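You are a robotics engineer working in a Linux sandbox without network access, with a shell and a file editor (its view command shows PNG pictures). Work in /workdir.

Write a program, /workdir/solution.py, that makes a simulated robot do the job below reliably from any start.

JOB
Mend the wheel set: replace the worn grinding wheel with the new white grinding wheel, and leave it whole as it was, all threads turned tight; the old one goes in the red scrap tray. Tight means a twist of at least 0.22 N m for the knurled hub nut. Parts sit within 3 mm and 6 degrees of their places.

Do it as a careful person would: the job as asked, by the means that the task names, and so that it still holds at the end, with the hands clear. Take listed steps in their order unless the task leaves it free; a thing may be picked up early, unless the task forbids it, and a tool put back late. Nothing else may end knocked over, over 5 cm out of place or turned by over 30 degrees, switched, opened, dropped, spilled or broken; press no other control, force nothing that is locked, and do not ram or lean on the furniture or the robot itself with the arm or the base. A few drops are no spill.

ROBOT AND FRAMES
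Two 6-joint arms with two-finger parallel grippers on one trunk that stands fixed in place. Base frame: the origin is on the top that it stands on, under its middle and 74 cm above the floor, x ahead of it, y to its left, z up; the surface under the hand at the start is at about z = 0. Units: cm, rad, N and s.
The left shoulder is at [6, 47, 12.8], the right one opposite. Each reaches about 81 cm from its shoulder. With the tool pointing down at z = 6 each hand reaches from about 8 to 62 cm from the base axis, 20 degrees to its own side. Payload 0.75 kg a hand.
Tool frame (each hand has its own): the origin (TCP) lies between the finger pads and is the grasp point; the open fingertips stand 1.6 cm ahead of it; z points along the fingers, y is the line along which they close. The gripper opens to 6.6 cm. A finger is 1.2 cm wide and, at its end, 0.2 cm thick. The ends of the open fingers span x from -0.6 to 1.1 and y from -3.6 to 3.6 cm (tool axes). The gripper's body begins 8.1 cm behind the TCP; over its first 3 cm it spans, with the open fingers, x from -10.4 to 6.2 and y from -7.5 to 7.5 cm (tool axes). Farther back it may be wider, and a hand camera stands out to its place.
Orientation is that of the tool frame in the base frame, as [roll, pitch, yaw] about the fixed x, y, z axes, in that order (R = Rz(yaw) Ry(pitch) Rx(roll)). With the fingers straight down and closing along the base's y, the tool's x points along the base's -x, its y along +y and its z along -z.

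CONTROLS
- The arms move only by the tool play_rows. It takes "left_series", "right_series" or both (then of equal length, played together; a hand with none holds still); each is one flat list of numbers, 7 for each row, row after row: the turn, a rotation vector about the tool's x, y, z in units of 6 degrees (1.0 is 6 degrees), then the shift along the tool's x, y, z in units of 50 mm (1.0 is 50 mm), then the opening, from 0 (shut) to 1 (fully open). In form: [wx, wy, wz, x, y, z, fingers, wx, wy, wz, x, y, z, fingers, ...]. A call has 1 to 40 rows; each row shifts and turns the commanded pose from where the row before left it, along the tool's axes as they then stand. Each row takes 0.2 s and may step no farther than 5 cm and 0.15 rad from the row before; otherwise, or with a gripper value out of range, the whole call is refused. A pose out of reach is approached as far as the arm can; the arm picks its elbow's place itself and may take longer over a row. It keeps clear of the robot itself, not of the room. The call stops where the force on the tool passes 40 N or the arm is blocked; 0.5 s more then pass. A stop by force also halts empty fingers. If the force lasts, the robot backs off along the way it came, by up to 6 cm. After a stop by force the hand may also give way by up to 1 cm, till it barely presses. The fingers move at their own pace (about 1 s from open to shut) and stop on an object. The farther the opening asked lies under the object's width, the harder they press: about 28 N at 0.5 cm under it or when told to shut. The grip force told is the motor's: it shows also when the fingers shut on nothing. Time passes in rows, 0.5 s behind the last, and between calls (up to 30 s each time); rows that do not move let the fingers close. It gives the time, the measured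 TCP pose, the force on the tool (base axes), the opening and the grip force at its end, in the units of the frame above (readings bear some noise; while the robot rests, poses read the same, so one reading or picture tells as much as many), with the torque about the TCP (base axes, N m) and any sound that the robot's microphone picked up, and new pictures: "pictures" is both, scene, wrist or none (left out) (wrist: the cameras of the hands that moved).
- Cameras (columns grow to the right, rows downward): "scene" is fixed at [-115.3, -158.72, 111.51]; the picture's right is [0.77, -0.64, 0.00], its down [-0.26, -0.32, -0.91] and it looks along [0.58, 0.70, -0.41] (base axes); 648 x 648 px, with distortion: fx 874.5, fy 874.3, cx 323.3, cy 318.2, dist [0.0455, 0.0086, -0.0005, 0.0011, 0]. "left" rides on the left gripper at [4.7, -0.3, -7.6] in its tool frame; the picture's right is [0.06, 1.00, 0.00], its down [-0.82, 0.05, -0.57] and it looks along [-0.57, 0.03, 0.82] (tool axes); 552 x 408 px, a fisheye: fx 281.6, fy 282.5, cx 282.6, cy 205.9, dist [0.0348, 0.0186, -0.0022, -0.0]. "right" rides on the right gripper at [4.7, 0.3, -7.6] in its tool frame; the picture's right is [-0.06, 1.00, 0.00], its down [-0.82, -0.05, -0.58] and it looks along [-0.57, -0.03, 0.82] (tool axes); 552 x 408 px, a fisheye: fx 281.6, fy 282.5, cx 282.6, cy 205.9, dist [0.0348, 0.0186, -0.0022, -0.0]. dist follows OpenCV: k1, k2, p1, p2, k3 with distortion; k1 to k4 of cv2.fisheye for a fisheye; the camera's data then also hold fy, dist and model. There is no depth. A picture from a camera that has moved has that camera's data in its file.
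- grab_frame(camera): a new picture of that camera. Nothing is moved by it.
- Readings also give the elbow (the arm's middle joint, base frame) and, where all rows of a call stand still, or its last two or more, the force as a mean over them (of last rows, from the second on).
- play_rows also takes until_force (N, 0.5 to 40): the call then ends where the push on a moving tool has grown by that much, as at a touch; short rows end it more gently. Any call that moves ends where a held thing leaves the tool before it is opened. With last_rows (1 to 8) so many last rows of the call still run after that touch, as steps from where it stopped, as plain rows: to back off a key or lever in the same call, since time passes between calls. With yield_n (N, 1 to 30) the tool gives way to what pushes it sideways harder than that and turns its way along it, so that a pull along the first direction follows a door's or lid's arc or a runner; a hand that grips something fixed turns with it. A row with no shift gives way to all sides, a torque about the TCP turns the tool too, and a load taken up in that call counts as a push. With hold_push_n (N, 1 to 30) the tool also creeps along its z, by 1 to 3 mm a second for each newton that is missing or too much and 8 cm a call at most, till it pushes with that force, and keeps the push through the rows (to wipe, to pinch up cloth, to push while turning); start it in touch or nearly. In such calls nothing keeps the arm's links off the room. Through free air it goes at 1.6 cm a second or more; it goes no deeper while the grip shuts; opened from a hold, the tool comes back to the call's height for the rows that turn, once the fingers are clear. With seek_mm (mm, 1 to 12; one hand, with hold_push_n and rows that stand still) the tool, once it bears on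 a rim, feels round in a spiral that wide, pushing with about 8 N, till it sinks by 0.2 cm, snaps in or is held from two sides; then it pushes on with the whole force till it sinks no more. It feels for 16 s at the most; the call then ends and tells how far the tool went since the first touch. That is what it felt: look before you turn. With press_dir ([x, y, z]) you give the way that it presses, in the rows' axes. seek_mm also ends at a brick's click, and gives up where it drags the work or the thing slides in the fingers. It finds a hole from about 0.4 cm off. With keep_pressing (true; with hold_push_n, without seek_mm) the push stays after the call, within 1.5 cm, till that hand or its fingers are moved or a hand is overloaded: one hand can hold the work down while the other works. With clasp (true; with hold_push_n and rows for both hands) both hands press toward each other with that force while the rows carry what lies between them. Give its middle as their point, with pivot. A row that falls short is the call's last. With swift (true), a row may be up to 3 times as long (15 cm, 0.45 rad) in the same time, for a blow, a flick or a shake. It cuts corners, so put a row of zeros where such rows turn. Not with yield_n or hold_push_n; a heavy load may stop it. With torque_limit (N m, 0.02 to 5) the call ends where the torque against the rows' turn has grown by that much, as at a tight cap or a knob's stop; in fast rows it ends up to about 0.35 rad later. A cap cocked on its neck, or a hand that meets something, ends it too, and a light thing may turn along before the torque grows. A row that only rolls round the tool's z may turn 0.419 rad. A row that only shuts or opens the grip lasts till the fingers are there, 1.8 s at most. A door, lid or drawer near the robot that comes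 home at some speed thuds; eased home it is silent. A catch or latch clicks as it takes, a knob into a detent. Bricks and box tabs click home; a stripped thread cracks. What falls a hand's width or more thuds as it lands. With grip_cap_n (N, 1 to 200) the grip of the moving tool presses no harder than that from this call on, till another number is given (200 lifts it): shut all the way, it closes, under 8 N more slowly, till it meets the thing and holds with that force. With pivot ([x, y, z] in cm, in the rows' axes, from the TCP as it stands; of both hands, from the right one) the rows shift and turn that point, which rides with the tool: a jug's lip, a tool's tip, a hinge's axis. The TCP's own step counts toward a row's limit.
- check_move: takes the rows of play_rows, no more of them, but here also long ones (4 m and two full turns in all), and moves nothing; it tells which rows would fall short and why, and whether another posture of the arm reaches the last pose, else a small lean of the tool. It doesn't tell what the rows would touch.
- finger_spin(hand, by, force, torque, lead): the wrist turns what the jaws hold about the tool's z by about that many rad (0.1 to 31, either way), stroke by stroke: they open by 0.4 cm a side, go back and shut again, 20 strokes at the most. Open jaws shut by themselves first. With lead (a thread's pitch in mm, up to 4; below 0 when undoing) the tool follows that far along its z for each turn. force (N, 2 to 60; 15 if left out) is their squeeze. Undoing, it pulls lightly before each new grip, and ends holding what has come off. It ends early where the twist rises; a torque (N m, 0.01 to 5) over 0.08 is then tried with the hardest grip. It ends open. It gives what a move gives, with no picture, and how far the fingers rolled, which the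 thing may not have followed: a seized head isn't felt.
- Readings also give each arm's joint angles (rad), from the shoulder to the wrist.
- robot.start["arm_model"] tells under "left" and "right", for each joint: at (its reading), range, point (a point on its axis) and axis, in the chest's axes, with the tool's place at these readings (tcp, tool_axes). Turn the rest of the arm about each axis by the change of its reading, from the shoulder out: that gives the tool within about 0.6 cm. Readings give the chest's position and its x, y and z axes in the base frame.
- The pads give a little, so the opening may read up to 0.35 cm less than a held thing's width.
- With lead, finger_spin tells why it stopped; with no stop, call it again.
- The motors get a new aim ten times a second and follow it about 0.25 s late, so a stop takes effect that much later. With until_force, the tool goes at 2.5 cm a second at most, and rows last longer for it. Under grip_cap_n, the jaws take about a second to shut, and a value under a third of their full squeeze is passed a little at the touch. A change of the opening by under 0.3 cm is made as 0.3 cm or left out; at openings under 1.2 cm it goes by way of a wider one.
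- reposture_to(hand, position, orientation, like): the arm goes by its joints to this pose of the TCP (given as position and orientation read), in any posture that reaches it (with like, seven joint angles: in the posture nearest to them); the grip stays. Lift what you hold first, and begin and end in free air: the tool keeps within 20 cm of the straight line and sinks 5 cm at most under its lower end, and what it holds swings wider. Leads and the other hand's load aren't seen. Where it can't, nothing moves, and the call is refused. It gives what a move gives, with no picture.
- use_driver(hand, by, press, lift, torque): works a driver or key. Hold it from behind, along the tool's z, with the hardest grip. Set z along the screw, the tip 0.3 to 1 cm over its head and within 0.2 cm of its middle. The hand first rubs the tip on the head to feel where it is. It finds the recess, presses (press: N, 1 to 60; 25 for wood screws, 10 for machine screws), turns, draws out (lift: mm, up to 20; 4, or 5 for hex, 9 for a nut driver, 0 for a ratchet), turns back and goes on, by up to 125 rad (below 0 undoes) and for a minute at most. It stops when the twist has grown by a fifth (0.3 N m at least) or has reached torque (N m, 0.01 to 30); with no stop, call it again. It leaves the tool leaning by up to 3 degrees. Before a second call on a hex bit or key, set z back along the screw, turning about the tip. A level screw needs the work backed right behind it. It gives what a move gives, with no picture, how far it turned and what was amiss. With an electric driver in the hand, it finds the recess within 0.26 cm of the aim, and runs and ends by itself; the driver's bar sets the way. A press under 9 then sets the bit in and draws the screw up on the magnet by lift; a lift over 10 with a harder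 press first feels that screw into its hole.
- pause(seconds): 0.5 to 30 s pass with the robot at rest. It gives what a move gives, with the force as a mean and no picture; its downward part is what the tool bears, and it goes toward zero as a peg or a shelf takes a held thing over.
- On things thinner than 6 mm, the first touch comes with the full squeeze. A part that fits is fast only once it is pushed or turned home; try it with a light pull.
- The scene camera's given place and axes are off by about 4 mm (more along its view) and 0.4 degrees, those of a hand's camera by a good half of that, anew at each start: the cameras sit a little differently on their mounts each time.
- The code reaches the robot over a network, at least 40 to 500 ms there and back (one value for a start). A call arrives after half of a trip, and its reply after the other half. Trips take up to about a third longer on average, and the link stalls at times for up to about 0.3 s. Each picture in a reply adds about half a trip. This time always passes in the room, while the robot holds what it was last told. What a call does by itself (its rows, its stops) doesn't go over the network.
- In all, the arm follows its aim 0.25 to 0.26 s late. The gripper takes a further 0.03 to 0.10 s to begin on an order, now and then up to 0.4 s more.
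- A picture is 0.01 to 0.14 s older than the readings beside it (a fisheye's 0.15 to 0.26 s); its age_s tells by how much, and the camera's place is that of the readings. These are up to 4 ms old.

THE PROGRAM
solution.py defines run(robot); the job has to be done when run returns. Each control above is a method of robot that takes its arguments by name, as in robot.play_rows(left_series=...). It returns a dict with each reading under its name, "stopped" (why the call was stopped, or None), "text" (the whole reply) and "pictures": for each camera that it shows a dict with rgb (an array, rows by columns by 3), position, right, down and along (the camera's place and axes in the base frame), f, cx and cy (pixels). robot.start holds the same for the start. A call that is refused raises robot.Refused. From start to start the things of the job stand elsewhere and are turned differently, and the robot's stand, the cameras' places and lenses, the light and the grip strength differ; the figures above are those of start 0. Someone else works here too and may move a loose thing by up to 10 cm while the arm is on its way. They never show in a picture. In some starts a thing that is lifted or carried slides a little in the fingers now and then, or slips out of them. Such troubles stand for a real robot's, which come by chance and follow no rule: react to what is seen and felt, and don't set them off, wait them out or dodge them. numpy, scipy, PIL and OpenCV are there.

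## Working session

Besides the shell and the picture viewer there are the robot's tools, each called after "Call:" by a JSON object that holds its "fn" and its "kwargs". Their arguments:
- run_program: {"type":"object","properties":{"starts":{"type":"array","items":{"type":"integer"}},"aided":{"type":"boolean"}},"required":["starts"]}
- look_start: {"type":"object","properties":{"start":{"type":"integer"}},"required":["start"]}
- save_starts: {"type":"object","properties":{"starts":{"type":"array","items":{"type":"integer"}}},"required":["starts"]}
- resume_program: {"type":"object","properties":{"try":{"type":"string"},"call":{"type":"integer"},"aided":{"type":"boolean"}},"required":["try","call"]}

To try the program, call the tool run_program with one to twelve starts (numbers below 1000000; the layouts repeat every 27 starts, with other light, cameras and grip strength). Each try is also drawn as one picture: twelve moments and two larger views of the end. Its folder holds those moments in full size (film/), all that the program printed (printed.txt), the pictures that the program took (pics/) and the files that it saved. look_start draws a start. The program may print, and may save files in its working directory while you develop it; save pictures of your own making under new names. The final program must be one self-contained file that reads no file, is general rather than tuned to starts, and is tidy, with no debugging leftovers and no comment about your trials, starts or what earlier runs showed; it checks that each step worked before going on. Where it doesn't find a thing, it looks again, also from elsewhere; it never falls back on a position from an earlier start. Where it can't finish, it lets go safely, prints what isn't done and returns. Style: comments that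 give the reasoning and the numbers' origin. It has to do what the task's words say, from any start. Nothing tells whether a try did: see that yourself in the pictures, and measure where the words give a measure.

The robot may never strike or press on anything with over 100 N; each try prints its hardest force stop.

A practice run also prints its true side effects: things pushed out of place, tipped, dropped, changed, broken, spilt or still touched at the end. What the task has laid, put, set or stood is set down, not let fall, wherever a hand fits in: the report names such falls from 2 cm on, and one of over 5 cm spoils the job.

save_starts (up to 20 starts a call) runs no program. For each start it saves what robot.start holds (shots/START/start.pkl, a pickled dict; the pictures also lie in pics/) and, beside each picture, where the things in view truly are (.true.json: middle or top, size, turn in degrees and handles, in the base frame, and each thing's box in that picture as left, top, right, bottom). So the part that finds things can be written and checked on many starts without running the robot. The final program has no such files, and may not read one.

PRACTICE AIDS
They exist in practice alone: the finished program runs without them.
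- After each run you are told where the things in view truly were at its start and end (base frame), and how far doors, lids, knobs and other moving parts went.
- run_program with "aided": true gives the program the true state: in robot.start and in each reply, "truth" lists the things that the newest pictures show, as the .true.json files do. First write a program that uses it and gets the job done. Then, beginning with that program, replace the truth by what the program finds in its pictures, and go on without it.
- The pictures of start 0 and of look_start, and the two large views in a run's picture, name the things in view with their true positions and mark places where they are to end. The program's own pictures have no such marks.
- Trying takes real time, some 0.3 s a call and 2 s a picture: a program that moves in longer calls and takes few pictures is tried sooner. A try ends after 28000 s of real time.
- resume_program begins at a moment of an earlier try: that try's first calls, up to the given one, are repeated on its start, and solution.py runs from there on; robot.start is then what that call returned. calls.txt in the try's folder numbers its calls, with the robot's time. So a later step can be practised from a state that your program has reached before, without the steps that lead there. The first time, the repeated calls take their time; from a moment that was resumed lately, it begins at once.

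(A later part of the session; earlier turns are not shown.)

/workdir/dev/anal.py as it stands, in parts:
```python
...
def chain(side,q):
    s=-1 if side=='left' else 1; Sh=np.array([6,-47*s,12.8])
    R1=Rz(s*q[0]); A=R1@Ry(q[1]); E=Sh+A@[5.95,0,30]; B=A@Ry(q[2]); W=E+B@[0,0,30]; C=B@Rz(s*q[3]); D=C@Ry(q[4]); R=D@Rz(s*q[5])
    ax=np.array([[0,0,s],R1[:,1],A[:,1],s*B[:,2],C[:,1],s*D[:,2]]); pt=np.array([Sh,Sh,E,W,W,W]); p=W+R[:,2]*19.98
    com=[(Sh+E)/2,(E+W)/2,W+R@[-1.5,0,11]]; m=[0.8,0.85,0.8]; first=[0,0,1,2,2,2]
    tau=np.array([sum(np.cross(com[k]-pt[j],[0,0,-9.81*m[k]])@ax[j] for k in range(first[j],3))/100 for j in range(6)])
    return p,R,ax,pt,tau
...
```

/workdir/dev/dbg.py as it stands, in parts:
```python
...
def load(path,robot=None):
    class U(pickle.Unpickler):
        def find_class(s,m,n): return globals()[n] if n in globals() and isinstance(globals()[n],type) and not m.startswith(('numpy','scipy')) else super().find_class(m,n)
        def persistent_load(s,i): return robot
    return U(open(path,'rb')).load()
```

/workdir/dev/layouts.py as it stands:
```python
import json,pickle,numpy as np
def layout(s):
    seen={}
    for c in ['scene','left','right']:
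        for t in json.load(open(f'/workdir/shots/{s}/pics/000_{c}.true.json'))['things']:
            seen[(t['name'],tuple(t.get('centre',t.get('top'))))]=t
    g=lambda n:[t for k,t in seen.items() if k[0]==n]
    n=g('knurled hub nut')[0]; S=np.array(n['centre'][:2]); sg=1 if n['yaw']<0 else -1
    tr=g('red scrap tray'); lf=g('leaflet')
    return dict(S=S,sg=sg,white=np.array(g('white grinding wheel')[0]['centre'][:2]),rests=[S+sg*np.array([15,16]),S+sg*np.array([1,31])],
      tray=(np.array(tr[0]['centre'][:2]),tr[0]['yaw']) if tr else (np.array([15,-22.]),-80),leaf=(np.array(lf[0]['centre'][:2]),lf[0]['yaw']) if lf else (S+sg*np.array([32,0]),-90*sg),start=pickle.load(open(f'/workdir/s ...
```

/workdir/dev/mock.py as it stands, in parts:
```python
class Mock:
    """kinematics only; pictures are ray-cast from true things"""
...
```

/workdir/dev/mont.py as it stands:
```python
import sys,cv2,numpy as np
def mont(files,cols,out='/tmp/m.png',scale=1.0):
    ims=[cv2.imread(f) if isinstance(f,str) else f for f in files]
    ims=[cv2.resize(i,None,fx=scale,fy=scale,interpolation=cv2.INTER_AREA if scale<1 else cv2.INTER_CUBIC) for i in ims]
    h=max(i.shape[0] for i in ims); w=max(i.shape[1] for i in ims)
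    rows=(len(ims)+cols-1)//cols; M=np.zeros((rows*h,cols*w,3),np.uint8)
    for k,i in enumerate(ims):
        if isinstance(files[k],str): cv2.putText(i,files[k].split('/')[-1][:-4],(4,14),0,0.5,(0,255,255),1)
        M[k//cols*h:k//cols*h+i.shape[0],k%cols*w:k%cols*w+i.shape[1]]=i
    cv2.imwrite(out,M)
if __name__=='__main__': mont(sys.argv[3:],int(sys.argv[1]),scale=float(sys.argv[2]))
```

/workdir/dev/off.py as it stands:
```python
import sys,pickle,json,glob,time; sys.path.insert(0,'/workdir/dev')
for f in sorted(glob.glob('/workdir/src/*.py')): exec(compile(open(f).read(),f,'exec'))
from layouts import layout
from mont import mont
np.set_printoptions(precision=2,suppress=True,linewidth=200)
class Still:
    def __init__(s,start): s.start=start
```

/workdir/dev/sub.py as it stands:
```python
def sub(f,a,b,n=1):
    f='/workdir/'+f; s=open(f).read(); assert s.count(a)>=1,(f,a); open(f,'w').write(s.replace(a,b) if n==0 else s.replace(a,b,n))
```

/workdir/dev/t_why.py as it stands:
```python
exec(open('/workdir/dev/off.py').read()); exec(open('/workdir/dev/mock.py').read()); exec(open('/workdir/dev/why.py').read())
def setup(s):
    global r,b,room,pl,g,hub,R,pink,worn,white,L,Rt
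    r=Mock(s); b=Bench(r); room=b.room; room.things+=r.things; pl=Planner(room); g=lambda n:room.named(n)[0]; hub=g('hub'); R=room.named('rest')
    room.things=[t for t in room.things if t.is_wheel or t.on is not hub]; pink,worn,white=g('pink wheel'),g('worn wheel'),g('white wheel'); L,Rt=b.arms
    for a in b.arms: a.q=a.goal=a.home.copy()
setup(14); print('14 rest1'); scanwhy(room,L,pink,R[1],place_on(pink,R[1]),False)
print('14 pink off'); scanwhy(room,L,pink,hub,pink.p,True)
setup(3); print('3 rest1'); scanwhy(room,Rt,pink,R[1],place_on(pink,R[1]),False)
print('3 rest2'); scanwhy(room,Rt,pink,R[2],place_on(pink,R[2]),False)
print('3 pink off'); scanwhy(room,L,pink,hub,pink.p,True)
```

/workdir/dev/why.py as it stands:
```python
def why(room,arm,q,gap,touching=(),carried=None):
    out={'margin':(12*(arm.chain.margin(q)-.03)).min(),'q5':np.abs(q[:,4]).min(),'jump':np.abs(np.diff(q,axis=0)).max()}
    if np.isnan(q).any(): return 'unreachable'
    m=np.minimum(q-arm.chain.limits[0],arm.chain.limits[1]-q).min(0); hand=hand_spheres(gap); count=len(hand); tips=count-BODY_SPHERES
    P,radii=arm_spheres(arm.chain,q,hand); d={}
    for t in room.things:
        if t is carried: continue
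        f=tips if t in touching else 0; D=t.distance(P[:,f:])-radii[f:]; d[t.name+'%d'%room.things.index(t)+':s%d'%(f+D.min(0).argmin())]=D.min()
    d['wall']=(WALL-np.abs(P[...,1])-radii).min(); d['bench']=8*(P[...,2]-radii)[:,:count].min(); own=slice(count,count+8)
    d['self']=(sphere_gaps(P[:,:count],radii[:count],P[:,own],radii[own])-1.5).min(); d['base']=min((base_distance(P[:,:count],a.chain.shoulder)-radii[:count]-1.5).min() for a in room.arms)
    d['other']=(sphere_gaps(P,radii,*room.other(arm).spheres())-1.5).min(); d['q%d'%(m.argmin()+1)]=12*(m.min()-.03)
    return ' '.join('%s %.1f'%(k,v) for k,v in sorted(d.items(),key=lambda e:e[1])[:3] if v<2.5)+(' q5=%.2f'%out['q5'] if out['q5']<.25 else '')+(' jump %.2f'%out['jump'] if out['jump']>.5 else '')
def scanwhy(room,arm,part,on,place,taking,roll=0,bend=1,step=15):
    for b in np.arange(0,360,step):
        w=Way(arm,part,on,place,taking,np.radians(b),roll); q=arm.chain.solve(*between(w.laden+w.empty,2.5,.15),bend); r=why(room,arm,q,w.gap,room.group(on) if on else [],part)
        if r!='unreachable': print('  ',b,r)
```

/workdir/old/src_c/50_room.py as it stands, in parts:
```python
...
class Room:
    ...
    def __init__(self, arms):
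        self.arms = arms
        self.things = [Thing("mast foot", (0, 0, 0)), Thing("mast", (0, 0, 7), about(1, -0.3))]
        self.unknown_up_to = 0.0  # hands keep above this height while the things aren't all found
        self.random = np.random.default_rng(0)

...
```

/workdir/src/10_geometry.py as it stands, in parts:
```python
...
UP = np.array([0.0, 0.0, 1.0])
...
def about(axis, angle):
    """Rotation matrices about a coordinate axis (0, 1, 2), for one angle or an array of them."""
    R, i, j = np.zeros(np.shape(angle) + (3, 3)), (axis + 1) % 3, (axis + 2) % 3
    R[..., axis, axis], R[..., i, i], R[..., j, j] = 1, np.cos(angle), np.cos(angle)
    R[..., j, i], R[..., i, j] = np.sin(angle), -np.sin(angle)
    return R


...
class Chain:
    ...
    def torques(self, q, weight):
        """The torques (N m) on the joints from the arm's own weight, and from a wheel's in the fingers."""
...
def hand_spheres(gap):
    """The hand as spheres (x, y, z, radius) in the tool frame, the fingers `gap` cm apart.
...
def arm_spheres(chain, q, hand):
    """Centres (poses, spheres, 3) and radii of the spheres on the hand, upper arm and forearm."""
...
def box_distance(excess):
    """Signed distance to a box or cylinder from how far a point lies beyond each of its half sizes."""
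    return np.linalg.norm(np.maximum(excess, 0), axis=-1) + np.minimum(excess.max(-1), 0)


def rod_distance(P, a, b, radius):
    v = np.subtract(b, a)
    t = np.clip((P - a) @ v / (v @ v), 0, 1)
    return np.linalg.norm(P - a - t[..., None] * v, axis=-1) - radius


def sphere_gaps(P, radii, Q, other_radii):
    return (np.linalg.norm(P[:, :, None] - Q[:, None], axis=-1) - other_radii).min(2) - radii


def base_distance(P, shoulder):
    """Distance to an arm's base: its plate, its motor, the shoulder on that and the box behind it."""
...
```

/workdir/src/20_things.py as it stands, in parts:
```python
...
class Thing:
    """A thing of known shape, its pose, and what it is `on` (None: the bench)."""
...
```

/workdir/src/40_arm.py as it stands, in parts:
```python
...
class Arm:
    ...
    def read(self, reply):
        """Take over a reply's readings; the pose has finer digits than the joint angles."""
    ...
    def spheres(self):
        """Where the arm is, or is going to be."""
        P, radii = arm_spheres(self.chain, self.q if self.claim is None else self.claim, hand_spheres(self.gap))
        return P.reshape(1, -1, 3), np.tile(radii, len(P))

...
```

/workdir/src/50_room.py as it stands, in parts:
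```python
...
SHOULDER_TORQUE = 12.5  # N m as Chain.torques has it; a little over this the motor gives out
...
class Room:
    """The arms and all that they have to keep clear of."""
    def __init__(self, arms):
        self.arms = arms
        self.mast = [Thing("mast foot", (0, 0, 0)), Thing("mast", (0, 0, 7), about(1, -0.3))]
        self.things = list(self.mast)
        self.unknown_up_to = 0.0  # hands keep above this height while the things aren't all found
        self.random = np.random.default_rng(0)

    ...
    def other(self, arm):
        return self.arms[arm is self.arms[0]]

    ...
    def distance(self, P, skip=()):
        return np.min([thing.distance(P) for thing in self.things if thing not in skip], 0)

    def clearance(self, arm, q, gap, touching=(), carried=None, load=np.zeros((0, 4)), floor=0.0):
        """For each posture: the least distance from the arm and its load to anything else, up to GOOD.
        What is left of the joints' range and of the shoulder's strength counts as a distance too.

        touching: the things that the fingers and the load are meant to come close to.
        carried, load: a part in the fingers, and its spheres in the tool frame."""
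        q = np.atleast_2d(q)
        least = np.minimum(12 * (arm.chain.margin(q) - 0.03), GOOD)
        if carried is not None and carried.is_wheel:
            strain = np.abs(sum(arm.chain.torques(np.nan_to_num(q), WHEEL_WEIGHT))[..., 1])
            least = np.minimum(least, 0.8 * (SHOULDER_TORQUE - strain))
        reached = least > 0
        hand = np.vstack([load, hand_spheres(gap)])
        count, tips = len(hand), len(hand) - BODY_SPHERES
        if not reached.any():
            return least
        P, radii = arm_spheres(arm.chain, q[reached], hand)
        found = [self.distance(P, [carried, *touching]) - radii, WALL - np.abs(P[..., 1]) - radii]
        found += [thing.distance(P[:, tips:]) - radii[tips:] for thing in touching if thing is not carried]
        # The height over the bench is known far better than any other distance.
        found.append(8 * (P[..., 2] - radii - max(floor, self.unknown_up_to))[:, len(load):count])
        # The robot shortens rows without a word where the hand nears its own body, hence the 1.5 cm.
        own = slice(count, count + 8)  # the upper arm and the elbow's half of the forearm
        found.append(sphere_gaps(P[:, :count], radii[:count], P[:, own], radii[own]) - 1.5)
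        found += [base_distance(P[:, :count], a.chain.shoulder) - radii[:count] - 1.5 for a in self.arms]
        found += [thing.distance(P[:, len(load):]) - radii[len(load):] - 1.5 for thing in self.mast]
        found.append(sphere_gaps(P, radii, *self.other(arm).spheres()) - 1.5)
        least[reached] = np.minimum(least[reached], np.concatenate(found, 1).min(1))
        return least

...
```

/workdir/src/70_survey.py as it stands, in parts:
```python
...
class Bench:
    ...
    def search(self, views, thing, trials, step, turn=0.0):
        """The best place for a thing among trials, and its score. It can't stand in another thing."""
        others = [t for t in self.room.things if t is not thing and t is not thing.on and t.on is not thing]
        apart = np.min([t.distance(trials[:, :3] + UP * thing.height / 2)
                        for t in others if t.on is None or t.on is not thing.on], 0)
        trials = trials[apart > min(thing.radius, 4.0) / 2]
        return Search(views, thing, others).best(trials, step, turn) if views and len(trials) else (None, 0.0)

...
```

```bash
cd /workdir; head -24 runs/026_start9/log.txt | cut -c1-420
```

```text
{'stopped': None, 'left hand would fall short': "row 18, 19, 20, 21, 22, 23, 24, 25, 26 (row 18: the arm would meet the robot's body; short by 0.6 cm and 0.0 rad; no clear posture reaches the last pose from here)", 'pictures': {}}
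left 1 z 7.6 k0 6 0.3s left hand would fall short: row 18, 19, 20, 21, 22, 23, 24, 25, 26 (row 18: the arm would meet the robot's body; short by 0.6 cm and 0.0 rad; no clear posture reaches the last pose from here)
{'stopped': None, 'right hand would fall short': "row 22, 23, 24, 25, 26, 27, 28, 29, 30, 31 (row 22: the arm would meet the robot's body; short by 0.4 cm and 0.0 rad; no clear posture reaches the last pose from here)", 'pictures': {}}
right 1 z 7.6 k0 7 0.3s right hand would fall short: row 22, 23, 24, 25, 26, 27, 28, 29, 30, 31 (row 22: the arm would meet the robot's body; short by 0.4 cm and 0.0 rad; no clear posture reaches the last pose from here)
{'stopped': None, 'right hand would fall short': "row 23, 24, 25, 26, 27, 28, 29 (row 23: the arm would meet the robot's body; short by 0.3 cm and 0.0 rad; no clear posture reaches the last pose from here; it does with the tool turned by [0.052, 0.262, 0.0] rad about the base axes)", 'pictures': {}}
right 0 z 2.0 k0 6 0.2s right hand would fall short: row 23, 24, 25, 26, 27, 28, 29 (row 23: the arm would meet the robot's body; short by 0.3 cm and 0.0 rad; no clear posture reaches the last pose from here; it does with the tool turned by [0.052, 0.262, 0.0] rad about the base axes
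left 2 z 11.4 k0 6 0.6s left hand would fall short: row 21, 22, 23, 24, 25, 26 (row 21: the arm would meet the robot's body; short by 0.6 cm and 0.0 rad; no clear posture reaches the last pose from here)
left 1 z 11.4 k0 6 0.3s left hand would fall short: row 27, 28, 29, 30, 31 (row 27: the arm would meet the robot's body; short by 0.4 cm and 0.0 rad; no clear posture reaches the last pose from here; it does with the tool turned by [-0.052, 0.262, 0.0] rad about the base axes)
left 0 z 2.0 k0 7 0.3s left hand would fall short: row 4, 5, 6, 7, 8, 9, 10, 11, 12, 13, 14, 15, 16, 17, 18, 19, 20, 21, 22, 23, 24, 25, 26, 27, 28 (row 4: joint 6 at its end (1 is at the shoulder); short by 4.4 cm and 0.262 rad; no clear posture reaches the last pose from here)
left 1 z 11.4 k0 6 0.4s left hand would fall short: row 21, 22, 23, 24, 25, 26, 27 (row 21: the arm would meet the robot's body; short by 0.5 cm and 0.0 rad; no clear posture reaches the last pose from here)
right 1 z 11.4 k0 7 0.3s right hand would fall short: row 23, 24, 25, 26 (row 23: the arm would meet the robot's body; short by 0.5 cm and 0.0 rad; no clear posture reaches the last pose from here)
left 0 z 2.0 k0 6 0.3s left hand would fall short: row 20, 21, 22, 23, 24, 25 (row 20: the arm would meet the robot's body; short by 0.5 cm and 0.0 rad; no clear posture reaches the last pose from here)
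right 0 z 2.0 k0 5 0.3s right hand would fall short: row 23, 24, 25, 26, 27, 28, 29 (row 23: the arm would meet the robot's body; short by 0.5 cm and 0.0 rad; no clear posture reaches the last pose from here; it does with the tool turned by [0.506, 0.157, 0.0] rad about the base axes
left 2 z 17.0 k0 5 0.2s left hand would fall short: row 20, 21, 22, 23, 24, 25, 26 (row 20: the arm would meet the robot's body; short by 0.6 cm and 0.0 rad; no clear posture reaches the last pose from here; it does with the tool turned by [-0.175, 0.489, 0.0] rad about the base axes
left 2 z 17.0 k0 5 0.3s left hand would fall short: row 23, 24, 25, 26, 27 (row 23: the arm would meet the robot's body; short by 0.4 cm and 0.0 rad; no clear posture reaches the last pose from here)
right 1 z 6.0 k0 5 0.3s right hand would fall short: row 23, 24, 25, 26, 27, 28, 29, 30, 31, 32 (row 23: the arm would meet the robot's body; short by 0.3 cm and 0.0 rad; no clear posture reaches the last pose from here; it does with the tool turned by [0.052, 0.192, -0.175] rad abou
left 0 z 2.0 k0 5 0.3s left hand would fall short: row 20, 21, 22, 23, 24, 25, 26 (row 20: the arm would meet the robot's body; short by 0.3 cm and 0.0 rad; no clear posture reaches the last pose from here)
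left 2 z 7.6 k0 6 0.3s left hand would fall short: row 17, 18, 19, 20, 21, 22, 23, 24, 25 (row 17: the arm would meet the robot's body; short by 0.4 cm and 0.0 rad; no clear posture reaches the last pose from here)
left 1 z 6.0 k0 6 0.3s left hand would fall short: row 21, 22, 23, 24, 25, 26, 27, 28 (row 21: the arm would meet the robot's body; short by 0.3 cm and 0.0 rad; no clear posture reaches the last pose from here)
right 1 z 17.0 k0 5 0.2s right hand would fall short: row 23, 24, 25, 26, 27 (row 23: the arm would meet the robot's body; short by 0.3 cm and 0.0 rad; no clear posture reaches the last pose from here)
right 1 z 6.0 k0 6 0.4s right hand would fall short: row 24, 25, 26, 27, 28, 29, 30, 31, 32, 33 (row 24: the arm would meet the robot's body; short by 0.7 cm and 0.0 rad; no clear posture reaches the last pose from here; it does with the tool turned by [0.07, 0.244, 0.0] rad about th
left 1 z 6.0 k0 6 0.5s left hand would fall short: row 20, 21, 22, 23, 24 (row 20: the arm would meet the robot's body; short by 0.4 cm and 0.0 rad; no clear posture reaches the last pose from here)
left 2 z 7.6 k0 6 0.3s left hand would fall short: row 17, 18, 19, 20, 21, 22, 23, 24, 25 (row 17: the arm would meet the robot's body; short by 0.5 cm and 0.0 rad; no clear posture reaches the last pose from here)
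left 1 z 6.0 k0 5 0.2s left hand would fall short: row 19, 20, 21, 22 (row 19: the arm would meet the robot's body; short by 0.5 cm and 0.0 rad; no clear posture reaches the last pose from here)
```

```bash
cd /workdir; cat > dev/t_mast2.py <<'EOF'
exec(open('/workdir/dev/off.py').read()); exec(open('/workdir/dev/mock.py').read()); import re
out=pickle.load(open('runs/026_start9/out.pkl','rb')); r=Mock(9); res=[]
for side,kind,z,gap,k0,q,D,text in out:
    m=re.search(r"\(row (\d+): the arm would meet the robot's body; short by ([\d.]+)",text)
    if not m or int(m[1])<=k0: continue
    i=int(m[1])-k0; f=i-float(m[2])/.4; qq=np.array([np.interp(f,np.arange(len(q)),q[:,j]) for j in range(6)])
    C,rad=arm_spheres(r.ch[side],qq,hand_spheres(gap)); room=Room([]); d=np.stack([t.distance(C[0])-rad for t in room.mast],-1)
    s,t=np.unravel_index(d.argmin(),d.shape); res.append((s,t,d.min(),kind,z,C[0,s],hand_spheres(gap)[s] if s<37 else None,qq,side,gap))
for e in sorted(res,key=lambda e:(e[1],e[0])): print('sphere',e[0],'mast' if e[1] else 'foot','%.1f'%e[2],'kind',e[3],'z',e[4],e[5],e[6])
pickle.dump(res,open('/tmp/mres.pkl','wb'))
EOF
python3 dev/t_mast2.py
```

```text
sphere 0 foot 1.5 kind 2 z 7.6 [5.42 2.47 9.14] [ 0.25 -1.6   1.2   0.45]
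sphere 0 foot -0.4 kind 1 z 6.0 [3.87 1.29 9.11] [ 0.25 -3.5   1.2   0.45]
sphere 0 foot -0.4 kind 1 z 6.0 [1.25 3.83 9.11] [ 0.25 -3.5   1.2   0.45]
sphere 0 foot 0.1 kind 2 z 6.0 [4.55 3.19 2.31] [ 0.25 -3.5   1.2   0.45]
sphere 0 foot -0.3 kind 2 z 6.0 [5.15 0.66 4.16] [ 0.25 -1.6   1.2   0.45]
sphere 0 foot 1.6 kind 2 z 7.6 [5.6  2.7  5.94] [ 0.25 -1.6   1.2   0.45]
sphere 0 foot -0.3 kind 2 z 6.0 [4.89 1.56 4.16] [ 0.25 -1.6   1.2   0.45]
sphere 0 foot -0.3 kind 1 z 6.0 [0.15 4.11 9.11] [ 0.25 -3.5   1.2   0.45]
sphere 0 foot -0.1 kind 1 z 6.0 [4.48 2.95 4.16] [ 0.25 -1.6   1.2   0.45]
sphere 0 foot -0.3 kind 2 z 11.4 [3.28 2.59 9.74] [ 0.25 -1.6   1.2   0.45]
sphere 0 foot -1.3 kind 0 z 11.0 [3.01 1.05 9.8 ] [ 0.25 -3.5   1.2   0.45]
sphere 0 foot -0.4 kind 1 z 11.4 [ 3.93 -1.07  7.84] [ 0.25 -3.5   1.2   0.45]
sphere 0 foot -0.4 kind 2 z 6.0 [ 4.84 -1.41  4.16] [ 0.25 -1.6   1.2   0.45]
sphere 0 foot -0.5 kind 1 z 11.4 [3.94 0.57 7.84] [ 0.25 -3.5   1.2   0.45]
sphere 0 foot 0.4 kind 2 z 7.6 [ 4.51 -3.78  4.04] [ 0.25 -3.5   1.2   0.45]
sphere 0 foot -1.3 kind 0 z 11.0 [3.06 0.69 9.8 ] [ 0.25 -3.5   1.2   0.45]
sphere 0 foot 1.6 kind 2 z 7.6 [4.87 3.76 5.94] [ 0.25 -1.6   1.2   0.45]
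sphere 0 foot -0.6 kind 1 z 11.4 [3.86 0.4  9.74] [ 0.25 -1.6   1.2   0.45]
sphere 0 foot 1.5 kind 1 z 7.6 [ 1.55 -5.87  5.94] [ 0.25 -1.6   1.2   0.45]
sphere 0 foot -0.5 kind 2 z 11.4 [ 3.14 -2.33  9.74] [ 0.25 -1.6   1.2   0.45]
sphere 2 foot 0.4 kind 1 z 7.6 [5.6  2.83 5.13] [ 0.9 -2.6 -2.5  1.1]
sphere 2 foot -0.5 kind 1 z 11.4 [3.22 3.29 8.93] [ 0.9 -2.6 -2.5  1.1]
sphere 2 foot 1.3 kind 1 z 7.6 [7.22 0.43 5.13] [ 0.9 -2.6 -2.5  1.1]
sphere 2 foot 0.5 kind 2 z 7.6 [6.29 2.03 3.24] [ 0.9 -4.5 -2.5  1.1]
sphere 2 foot 0.8 kind 2 z 7.6 [5.04 4.4  5.13] [ 0.9 -2.6 -2.5  1.1]
sphere 4 foot 0.0 kind 1 z 6.0 [5.75 2.6  2.46] [ 2.  -4.9 -5.   1.3]
sphere 4 foot -0.1 kind 0 z 2.0 [ 2.94 -4.33  7.  ] [ 2.  -4.9 -5.   1.3]
sphere 4 foot 0.3 kind 2 z 7.6 [6.17 2.03 4.87] [ 2.  -3.  -5.   1.3]
sphere 5 foot 0.2 kind 0 z 2.0 [5.21 1.79 7.  ] [-2.  -4.9 -5.   1.3]
sphere 8 foot 0.6 kind 1 z 7.6 [1.11 5.93 4.04] [0.25 3.5  1.2  0.45]
sphere 8 foot -0.5 kind 2 z 11.4 [0.98 3.84 9.74] [0.25 1.6  1.2  0.45]
sphere 8 foot -0.7 kind 1 z 11.4 [3.49 1.41 9.74] [0.25 1.6  1.2  0.45]
sphere 8 foot -0.4 kind 2 z 11.4 [ 1.48 -3.82  9.74] [0.25 1.6  1.2  0.45]
sphere 8 foot -0.3 kind 1 z 6.0 [ 1.37 -3.93  9.11] [0.25 3.5  1.2  0.45]
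sphere 8 foot -0.9 kind 0 z 11.0 [3.25 1.4  9.8 ] [0.25 3.5  1.2  0.45]
sphere 8 foot 0.7 kind 2 z 7.6 [ 5.89 -1.8   4.04] [0.25 3.5  1.2  0.45]
sphere 8 foot 1.1 kind 2 z 7.6 [ 5.42 -1.39  9.14] [0.25 1.6  1.2  0.45]
sphere 8 foot 0.1 kind 2 z 6.0 [2.79 4.82 2.31] [0.25 3.5  1.2  0.45]
sphere 8 foot -0.5 kind 1 z 11.4 [3.11 2.46 9.74] [0.25 1.6  1.2  0.45]
sphere 8 foot 0.7 kind 1 z 7.6 [1.04 6.07 4.04] [0.25 3.5  1.2  0.45]
sphere 8 foot -1.4 kind 0 z 11.0 [3.   0.48 9.8 ] [0.25 3.5  1.2  0.45]
sphere 8 foot -0.1 kind 1 z 6.0 [2.8  4.57 2.31] [0.25 3.5  1.2  0.45]
sphere 8 foot 0.5 kind 1 z 7.6 [4.85 3.41 4.04] [0.25 3.5  1.2  0.45]
sphere 9 foot 1.4 kind 1 z 7.6 [ 4.65 -5.05  5.52] [ 0.2  2.1 -0.4  0.8]
sphere 10 foot 0.1 kind 1 z 6.0 [ 6.07 -1.24  4.08] [ 0.9  2.6 -2.5  1.1]
sphere 10 foot 1.0 kind 2 z 7.6 [ 6.87 -1.15  5.13] [ 0.9  2.6 -2.5  1.1]
sphere 10 foot 0.4 kind 2 z 6.0 [ 6.49 -0.81  4.08] [ 0.9  2.6 -2.5  1.1]
sphere 12 foot -0.2 kind 2 z 6.0 [ 5.53 -2.54  4.3 ] [ 2.   3.  -5.   1.3]
sphere 12 foot 0.1 kind 0 z 2.0 [ 4.74 -2.63  7.  ] [ 2.   4.9 -5.   1.3]
sphere 16 foot -0.5 kind 0 z 2.0 [ 3.82 -0.33 10.4 ] [-2.  -7.2 -8.4  0.3]
sphere 16 foot -0.8 kind 0 z 2.0 [ 3.16  1.47 10.4 ] [-2.  -7.2 -8.4  0.3]
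sphere 22 foot -0.7 kind 0 z 2.0 [ 3.   -2.03 10.4 ] [-2.   7.2 -8.4  0.3]
sphere 22 foot -0.2 kind 0 z 2.0 [ 2.92 -2.89 10.4 ] [-2.   7.2 -8.4  0.3]
sphere 22 foot -0.2 kind 0 z 2.0 [ 1.88 -3.63 10.4 ] [-2.   7.2 -8.4  0.3]
sphere 22 foot -0.5 kind 0 z 2.0 [ 3.66  1.12 10.4 ] [-2.   7.2 -8.4  0.3]
sphere 24 foot -0.2 kind 0 z 2.0 [ 3.88 -1.24 10.4 ] [ 2.  -7.2 -8.4  0.3]
sphere 24 foot 0.1 kind 0 z 2.0 [ 3.61 -2.46 10.4 ] [ 2.  -7.2 -8.4  0.3]
sphere 24 foot -0.8 kind 0 z 2.0 [ 3.14  1.64 10.4 ] [ 2.  -7.2 -8.4  0.3]
sphere 24 foot -0.5 kind 0 z 2.0 [ 3.56  1.28 10.4 ] [ 2.  -7.2 -8.4  0.3]
sphere 24 foot 0.1 kind 0 z 2.0 [ 3.79 -2.29 10.4 ] [ 2.  -7.2 -8.4  0.3]
sphere 30 foot -0.4 kind 0 z 2.0 [ 3.58  1.49 10.4 ] [ 2.   7.2 -8.4  0.3]
sphere 30 foot -0.6 kind 0 z 2.0 [ 3.06 -2.12 10.4 ] [ 2.   7.2 -8.4  0.3]
sphere 32 foot -1.5 kind 0 z 2.0 [ 4.26  0.45 11.  ] [ 4.5  0.  -9.   1.8]
sphere 32 foot -1.7 kind 0 z 2.0 [ 4.09 -0.55 11.  ] [ 4.5  0.  -9.   1.8]
sphere 32 foot -1.6 kind 0 z 2.0 [ 4.23  0.08 11.  ] [ 4.5  0.  -9.   1.8]
sphere 32 foot -1.5 kind 0 z 2.0 [ 3.92 -1.88 11.  ] [ 4.5  0.  -9.   1.8]
sphere 32 foot -0.4 kind 0 z 2.0 [ 5.2  -1.41 11.  ] [ 4.5  0.  -9.   1.8]
sphere 32 foot -1.6 kind 0 z 2.0 [ 4.08 -1.13 11.  ] [ 4.5  0.  -9.   1.8]
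sphere 32 foot -1.5 kind 0 z 2.0 [ 3.85 -1.88 11.  ] [ 4.5  0.  -9.   1.8]
sphere 32 foot -1.0 kind 0 z 2.0 [ 2.39 -4.2  11.  ] [ 4.5  0.  -9.   1.8]
sphere 32 foot -0.3 kind 0 z 2.0 [ 5.22  1.68 11.  ] [ 4.5  0.  -9.   1.8]
sphere 32 foot -1.6 kind 0 z 2.0 [ 3.86  1.59 11.  ] [ 4.5  0.  -9.   1.8]
sphere 32 foot -0.7 kind 1 z 6.0 [ 5.07 -0.75  8.18] [ 4.5  0.  -9.   1.8]
sphere 46 foot 0.1 kind 1 z 6.0 [ 5.14  1.05 13.91] None
sphere 46 foot 0.1 kind 1 z 6.0 [ 5.36  2.58 13.57] None
sphere 47 foot -1.4 kind 1 z 11.4 [ 3.38 -4.81 12.45] None
sphere 47 foot -1.4 kind 2 z 11.4 [ 3.45 -4.83 12.45] None
sphere 47 foot -1.4 kind 2 z 7.6 [5.99 2.33 8.65] None
sphere 0 mast -0.4 kind 1 z 17.0 [ 0.43 -1.93 13.44] [ 0.25 -3.5   1.2   0.45]
sphere 0 mast -0.2 kind 2 z 17.0 [ 0.29  2.35 13.44] [ 0.25 -3.5   1.2   0.45]
sphere 0 mast -0.4 kind 1 z 17.0 [ 0.76 -1.54 13.44] [ 0.25 -3.5   1.2   0.45]
sphere 0 mast 0.0 kind 2 z 17.0 [ 1.2   1.67 13.44] [ 0.25 -3.5   1.2   0.45]
sphere 0 mast -0.4 kind 2 z 17.0 [ 0.79 -1.42 13.44] [ 0.25 -3.5   1.2   0.45]
sphere 1 mast -0.2 kind 2 z 17.0 [ 0.94  2.43 13.03] [ 0.2 -4.  -0.4  0.8]
sphere 4 mast -0.6 kind 0 z 15.0 [-0.3  0.9 20. ] [ 2.  -4.9 -5.   1.3]
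sphere 8 mast -0.3 kind 2 z 17.0 [ 0.76  1.78 13.44] [0.25 3.5  1.2  0.45]
sphere 8 mast -0.3 kind 1 z 17.0 [-0.81  2.61 15.34] [0.25 1.6  1.2  0.45]
sphere 8 mast -0.4 kind 1 z 17.0 [ 1.07  0.97 13.44] [0.25 3.5  1.2  0.45]
sphere 8 mast -0.3 kind 1 z 17.0 [ 0.77 -1.81 13.44] [0.25 3.5  1.2  0.45]
sphere 8 mast -0.1 kind 1 z 17.0 [ 1.17 -1.34 13.44] [0.25 3.5  1.2  0.45]
sphere 11 mast -0.2 kind 0 z 15.0 [ 0.84  0.37 17.5 ] [-0.9  4.5 -2.5  1.1]
sphere 30 mast -0.5 kind 0 z 15.0 [-2.17 -0.3  23.4 ] [ 2.   7.2 -8.4  0.3]
sphere 32 mast -0.3 kind 0 z 11.0 [ 0.61 -0.82 20.  ] [ 4.5  0.  -9.   1.8]
sphere 32 mast -0.5 kind 0 z 15.0 [-0.97 -1.15 24.  ] [ 4.5  0.  -9.   1.8]
sphere 32 mast -0.8 kind 0 z 11.0 [-0.04  1.3  20.  ] [ 4.5  0.  -9.   1.8]
sphere 36 mast 0.5 kind 0 z 2.0 [ 4.21 -0.25 15.  ] [ -8.3   0.  -13.    2.9]
sphere 36 mast 0.4 kind 0 z 2.0 [ 4.17  0.01 15.  ] [ -8.3   0.  -13.    2.9]
sphere 36 mast 0.4 kind 0 z 2.0 [ 3.66  2.2  15.  ] [ -8.3   0.  -13.    2.9]
sphere 36 mast -0.1 kind 0 z 11.0 [ 0.8  -0.74 24.  ] [ -8.3   0.  -13.    2.9]
sphere 36 mast 0.4 kind 0 z 2.0 [ 4.11 -0.35 15.  ] [ -8.3   0.  -13.    2.9]
sphere 46 mast 0.3 kind 2 z 17.0 [ 2.13 -2.67 19.88] None
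```

```bash
cd /workdir; grep -v "would fall short" runs/026_start9/log.txt | head -5 | cut -c1-300; cat > /tmp/e2.py <<'EOF'
exec(open('/workdir/dev/sub.py').read())
sub('src/50_room.py','''        self.mast = [Thing("mast foot", (0, 0, 0)), Thing("mast", (0, 0, 7), about(1, -0.3))]
        self.things = list(self.mast)
''','''        self.things = [Thing("mast foot", (0, 0, 0)), Thing("mast", (0, 0, 7), about(1, -0.3))]
''')
sub('src/50_room.py','''        # The robot shortens rows without a word where the hand nears its own body, hence the 1.5 cm.
        own = slice(count, count + 8)  # the upper arm and the elbow's half of the forearm
        found.append(sphere_gaps(P[:, :count], radii[:count], P[:, own], radii[own]) - 1.5)
        found += [base_distance(P[:, :count], a.chain.shoulder) - radii[:count] - 1.5 for a in self.arms]
        found += [thing.distance(P[:, len(load):]) - radii[len(load):] - 1.5 for thing in self.mast]
        found.append(sphere_gaps(P, radii, *self.other(arm).spheres()) - 1.5)
''','''        # The robot shortens rows where the hand nears its own body, hence the 1.5 cm.
        own = slice(count, count + 8)  # the upper arm and the elbow's half of the forearm
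        found.append(sphere_gaps(P[:, :count], radii[:count], P[:, own], radii[own]) - 1.5)
        found += [base_distance(P[:, :count], a.chain.shoulder) - radii[:count] - 1.5 for a in self.arms]
        found.append(sphere_gaps(P, radii, *self.other(arm).spheres()) - 1.5)
        # It does the same at its mast, within the bounds that check_move tells; these go by the readings.
        P, radii = arm_spheres(arm.as_read, q[reached], hand_spheres(gap))
        found.append(box_distance(np.stack([np.hypot(P[..., 0], P[..., 1]) - 6.0, P[..., 2] - 6.5], -1)) - radii)
        found.append(rod_distance(P, 7 * UP, (-15, 0, 56), 3.3) - radii)
''')
EOF
python3 /tmp/e2.py; export OMP_NUM_THREADS=1 OPENBLAS_NUM_THREADS=1; python3 dev/t_plan.py 9 10 15 26 6 8
```

```text
right 2 z 11.4 k0 6 0.2s every row is in reach
right 2 z 11.4 k0 6 0.4s every row is in reach
left 1 z 6.0 k0 6 0.2s every row is in reach
 9 rests [0. 0.] 3s
10 rests [0. 0.] 3s
15 rests [0. 0.] 3s
26 rests [0.34 0.34] | nu:r2.1/2.5[158:29,2] co:l2.5/2.5[152:13,20] fl:r2.5/2.5[120:1,-19] pi:l2.5/2.5(67,105) sp:l2.5/2.5[103:33,30] wo:r0.3/2.5(239,187) wh:l2.5/0.8(150,142) sp:l2.5/2.5 pi:l2.5/2.5(105,67) fl:r2.0/2.5 co:l2.0/2.5 nu:r2.0/2.1 12s
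 6 rests [0.38 0.  ] | nu:l2.1/2.5[137:34,7] co:l2.5/2.5[131:36,0] fl:l2.5/1.7[96:12,-6] pi:l2.5/2.5(67,75) sp:l2.5/0.9[87:2,-10] wo:r0.4/2.5(315,307) wh:l2.0/1.8(14,82) sp:l0.9/2.5 pi:l2.5/2.5(75,67) fl:l1.7/2.5 co:l2.0/2.5 nu:l2.0/2.1 19s
 8 rests [0.77 0.  ] | nu:l2.1/2.2[121:32,1] co:l2.5/2.5[123:34,9] fl:l2.5/1.0[96:4,-10] pi:l2.5/2.5(67,75) FAIL spacer 15s
```

```bash
cd /workdir; python3 - <<'EOF'
s=open('dev/why.py').read()
s=s.replace("    return ' '.join(","""    if carried is not None and carried.is_wheel: d['torque']=.8*(SHOULDER_TORQUE-np.abs(sum(arm.chain.torques(q,5.))[:,1]).max())
    d['mfoot']=(box_distance(np.stack([np.hypot(P[..., 0], P[..., 1]) - 6.0, P[..., 2] - 6.5], -1)) - radii).min(); d['mrod']=(rod_distance(P, 7 * UP, (-15, 0, 56), 3.3) - radii).min()
    return ' '.join(""")
open('dev/why.py','w').write(s)
s=open('dev/t_why.py').read().split('setup(14)')[0]
s+='''for n in map(int,sys.argv[1:]):
    setup(n); print('LAYOUT',n); room.things.remove(pink)
    for a in b.arms:
        for bend in (1,-1):
            print(a.side,bend,'worn off'); scanwhy(room,a,worn,hub,worn.p,True,0,bend,7.5)
'''
open('dev/t_why.py','w').write(s)
EOF
export OMP_NUM_THREADS=1 OPENBLAS_NUM_THREADS=1; python3 dev/t_why.py 9 10 | grep -v -E " -[2-9]\.| -[1-9][0-9]"
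```

```text
LAYOUT 9
left 1 worn off
   37.5 rest6:s31 -0.7 leaflet9:s36 -0.3 torque 1.5
   45.0 rest6:s31 -0.7 leaflet9:s36 0.5 torque 2.0
   52.5 rest6:s23 -0.7 leaflet9:s36 1.6 torque 2.4
   60.0 rest6:s23 -0.0
   67.5 rest6:s23 1.0
   75.0 rest6:s36 1.1
   82.5 rest7:s47 1.1 rest6:s36 2.3
   90.0 rest7:s47 0.7
   97.5 wall 0.0 rest7:s47 2.0 white wheel5:s32 2.1
   105.0 wall -1.9 q4 -1.4 white wheel5:s12 1.3
   112.5 wall -1.5 white wheel5:s29 -0.7 rest4:s31 2.1
   120.0 white wheel5:s12 -1.0 rest4:s31 0.1 wall 0.9
   127.5 white wheel5:s12 -1.0 rest4:s31 -0.7
   135.0 white wheel5:s12 -1.0 rest4:s31 -0.7
   142.5 white wheel5:s13 -1.0 rest4:s23 -0.7 mfoot 1.3
   150.0 white wheel5:s13 -1.0 mfoot -0.1 rest4:s22 0.0
   157.5 mast foot0:s32 -1.0 white wheel5:s15 -0.9 mfoot -0.2
left -1 worn off
   37.5 rest6:s31 -0.7 leaflet9:s36 -0.3 q5 0.8
   45.0 rest6:s31 -0.7 leaflet9:s36 0.5 q5 1.9
   52.5 rest6:s23 -0.7 leaflet9:s36 1.6 torque 2.4
   60.0 rest6:s23 -0.0
   67.5 rest6:s23 1.0
   75.0 rest6:s36 1.1
   82.5 rest7:s47 1.1 rest6:s36 2.3
   90.0 rest7:s47 0.7
   97.5 wall 0.0 rest7:s47 2.0 white wheel5:s32 2.1
   105.0 wall -1.9 white wheel5:s12 1.3
   112.5 wall -1.5 white wheel5:s29 -0.7 rest4:s31 2.1
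   120.0 white wheel5:s12 -1.0 rest4:s31 0.1 wall 0.9
   127.5 white wheel5:s12 -1.0 rest4:s31 -0.7
   135.0 white wheel5:s12 -1.0 rest4:s31 -0.7
   142.5 white wheel5:s13 -1.0 rest4:s23 -0.7 mfoot 1.3
   150.0 white wheel5:s13 -1.0 mfoot -0.1 rest4:s22 0.0
   157.5 mast foot0:s32 -1.0 white wheel5:s15 -0.9 mfoot -0.2
right 1 worn off
   225.0 mast foot0:s36 -1.9 mrod -1.3 mfoot -1.2
   232.5 tray8:s30 -1.1 mfoot -0.7 mast foot0:s36 0.5
   240.0 tray8:s31 -1.5 mfoot 1.2
   247.5 tray8:s31 -1.5 q4 2.4
   255.0 tray8:s23 -1.5 q4 -0.8
   262.5 tray8:s31 -1.5 q4 1.2
   270.0 tray8:s31 -1.5
   277.5 tray8:s31 -1.5
   285.0 tray8:s31 -1.5
   292.5 tray8:s31 -1.5 torque 2.3
   300.0 tray8:s23 -1.5 torque 2.0
   307.5 tray8:s23 -1.5 torque 1.6
   315.0 tray8:s23 -1.3 torque 1.2
   322.5 tray8:s23 -0.6 leaflet9:s47 0.5 torque 0.8
   330.0 leaflet9:s47 -1.6 torque 0.3 tray8:s23 1.3
right -1 worn off
   225.0 mast foot0:s36 -1.9 mrod -1.3 mfoot -1.2
   232.5 tray8:s30 -1.1 mfoot -0.7 mast foot0:s36 0.5
   240.0 tray8:s31 -1.5 mfoot 1.2
   247.5 tray8:s31 -1.5
   255.0 tray8:s23 -1.5
   262.5 tray8:s31 -1.5
   270.0 tray8:s31 -1.5
   277.5 tray8:s31 -1.5
   285.0 tray8:s31 -1.5
   292.5 tray8:s31 -1.5 torque 2.3
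   300.0 tray8:s23 -1.5 torque 2.0
   307.5 tray8:s23 -1.5 torque 1.6
   315.0 tray8:s23 -1.3 torque 1.2
   322.5 tray8:s23 -0.6 leaflet9:s47 0.5 torque 0.8
   330.0 leaflet9:s47 -1.6 q5 -0.0 torque 0.3
LAYOUT 10
left 1 worn off
   37.5 rest6:s31 -0.7 leaflet9:s47 -0.6 torque 2.1
   45.0 rest6:s31 -0.7 leaflet9:s36 1.1
   52.5 rest6:s23 -0.7
   60.0 rest6:s23 -0.0
   67.5 rest6:s23 1.0
   75.0 rest6:s36 1.1
   82.5 rest7:s47 1.1 rest6:s36 2.3 wall 2.4
   90.0 wall -0.9 rest7:s47 0.7 white wheel5:s32 1.8
   112.5 white wheel5:s12 -1.0 wall -0.3 rest4:s30 0.0
   120.0 white wheel5:s12 -1.0 rest4:s31 -0.7
   127.5 white wheel5:s13 -1.0 rest4:s23 -0.7
   135.0 white wheel5:s13 -1.0 rest4:s23 -0.4 mfoot 2.2
   142.5 white wheel5:s15 -0.9 rest4:s23 0.3 mfoot 0.8
   150.0 mfoot -0.6 white wheel5:s21 -0.2 mast foot0:s12 0.5
left -1 worn off
   37.5 rest6:s31 -0.7 leaflet9:s47 -0.6 q5 1.6
   45.0 rest6:s31 -0.7 leaflet9:s36 1.1
   52.5 rest6:s23 -0.7
   60.0 rest6:s23 -0.0
   67.5 rest6:s23 1.0
   75.0 rest6:s36 1.1
   82.5 rest7:s47 1.1 rest6:s36 2.3 wall 2.4
   90.0 wall -0.9 rest7:s47 0.7 white wheel5:s32 1.8
   112.5 white wheel5:s12 -1.0 wall -0.3 rest4:s30 0.0
   120.0 white wheel5:s12 -1.0 rest4:s31 -0.7
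   127.5 white wheel5:s13 -1.0 rest4:s23 -0.7
   135.0 white wheel5:s13 -1.0 rest4:s23 -0.4 mfoot 2.2
   142.5 white wheel5:s15 -0.9 rest4:s23 0.3 mfoot 0.8
   150.0 mfoot -0.6 white wheel5:s21 -0.2 mast foot0:s12 0.5
right 1 worn off
   225.0 mfoot -1.9 mrod -0.7 mast foot0:s13 -0.6
   232.5 mfoot -0.5 mast foot0:s13 0.7 mrod 1.3
   240.0 tray8:s31 -0.1 mfoot 1.0 mast foot0:s13 2.1
   247.5 tray8:s31 -1.4 mfoot 2.4
   255.0 tray8:s31 -1.5 q4 1.6
   262.5 tray8:s31 -1.5 q4 -1.2 wall 2.1
   270.0 tray8:s31 -1.5 q4 2.1
   277.5 tray8:s31 -1.5
   285.0 tray8:s31 -1.5
   292.5 tray8:s23 -1.5
   300.0 tray8:s23 -1.5 torque 2.4
   307.5 tray8:s22 -1.2 leaflet9:s47 1.8 torque 2.1
   315.0 leaflet9:s47 -0.7 tray8:s13 0.7 torque 1.7
right -1 worn off
   225.0 mfoot -1.9 mrod -0.7 mast foot0:s13 -0.6
   232.5 mfoot -0.5 mast foot0:s13 0.7 mrod 1.3
   240.0 tray8:s31 -0.1 mfoot 1.0 mast foot0:s13 2.1
   247.5 tray8:s31 -1.4 mfoot 2.4
   255.0 tray8:s31 -1.5
   262.5 tray8:s31 -1.5 wall 2.1
   270.0 tray8:s31 -1.5
   277.5 tray8:s31 -1.5
   285.0 tray8:s31 -1.5
   292.5 tray8:s23 -1.5
   300.0 tray8:s23 -1.5 torque 2.4
   307.5 tray8:s22 -1.2 leaflet9:s47 1.8 torque 2.1
   315.0 leaflet9:s47 -0.7 tray8:s13 0.7 torque 1.7
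```

```bash
cd /workdir; ls runs/025_start4/*.jpg | head -20; python3 dev/mont.py 2 1.4 $(ls runs/025_start4/v*tray*.jpg runs/025_start4/v*refindworn*.jpg | head -2)
```

```text
runs/025_start4/v01_gripnut.jpg
runs/025_start4/v02_refindnut.jpg
runs/025_start4/v03_gripcollar.jpg
runs/025_start4/v04_refindcollar.jpg
runs/025_start4/v05_gripflange.jpg
runs/025_start4/v06_refindflange.jpg
runs/025_start4/v07_grippinkwheel.jpg
runs/025_start4/v08_refindrest.jpg
runs/025_start4/v09_refindpinkwheel.jpg
runs/025_start4/v10_gripspacer.jpg
runs/025_start4/v11_refindspacer.jpg
runs/025_start4/v12_gripwornwheel.jpg
runs/025_start4/v13_refindtray.jpg
runs/025_start4/v14_refindwornwheel.jpg
runs/025_start4/v15_refindwhitewheel.jpg
runs/025_start4/v16_gripwhitewheel.jpg
runs/025_start4/v17_gripwhitewheel.jpg
runs/025_start4/v18_gripwhitewheel.jpg
runs/025_start4/v19_gripwhitewheel.jpg
runs/025_start4/v20_gripwhitewheel.jpg
```

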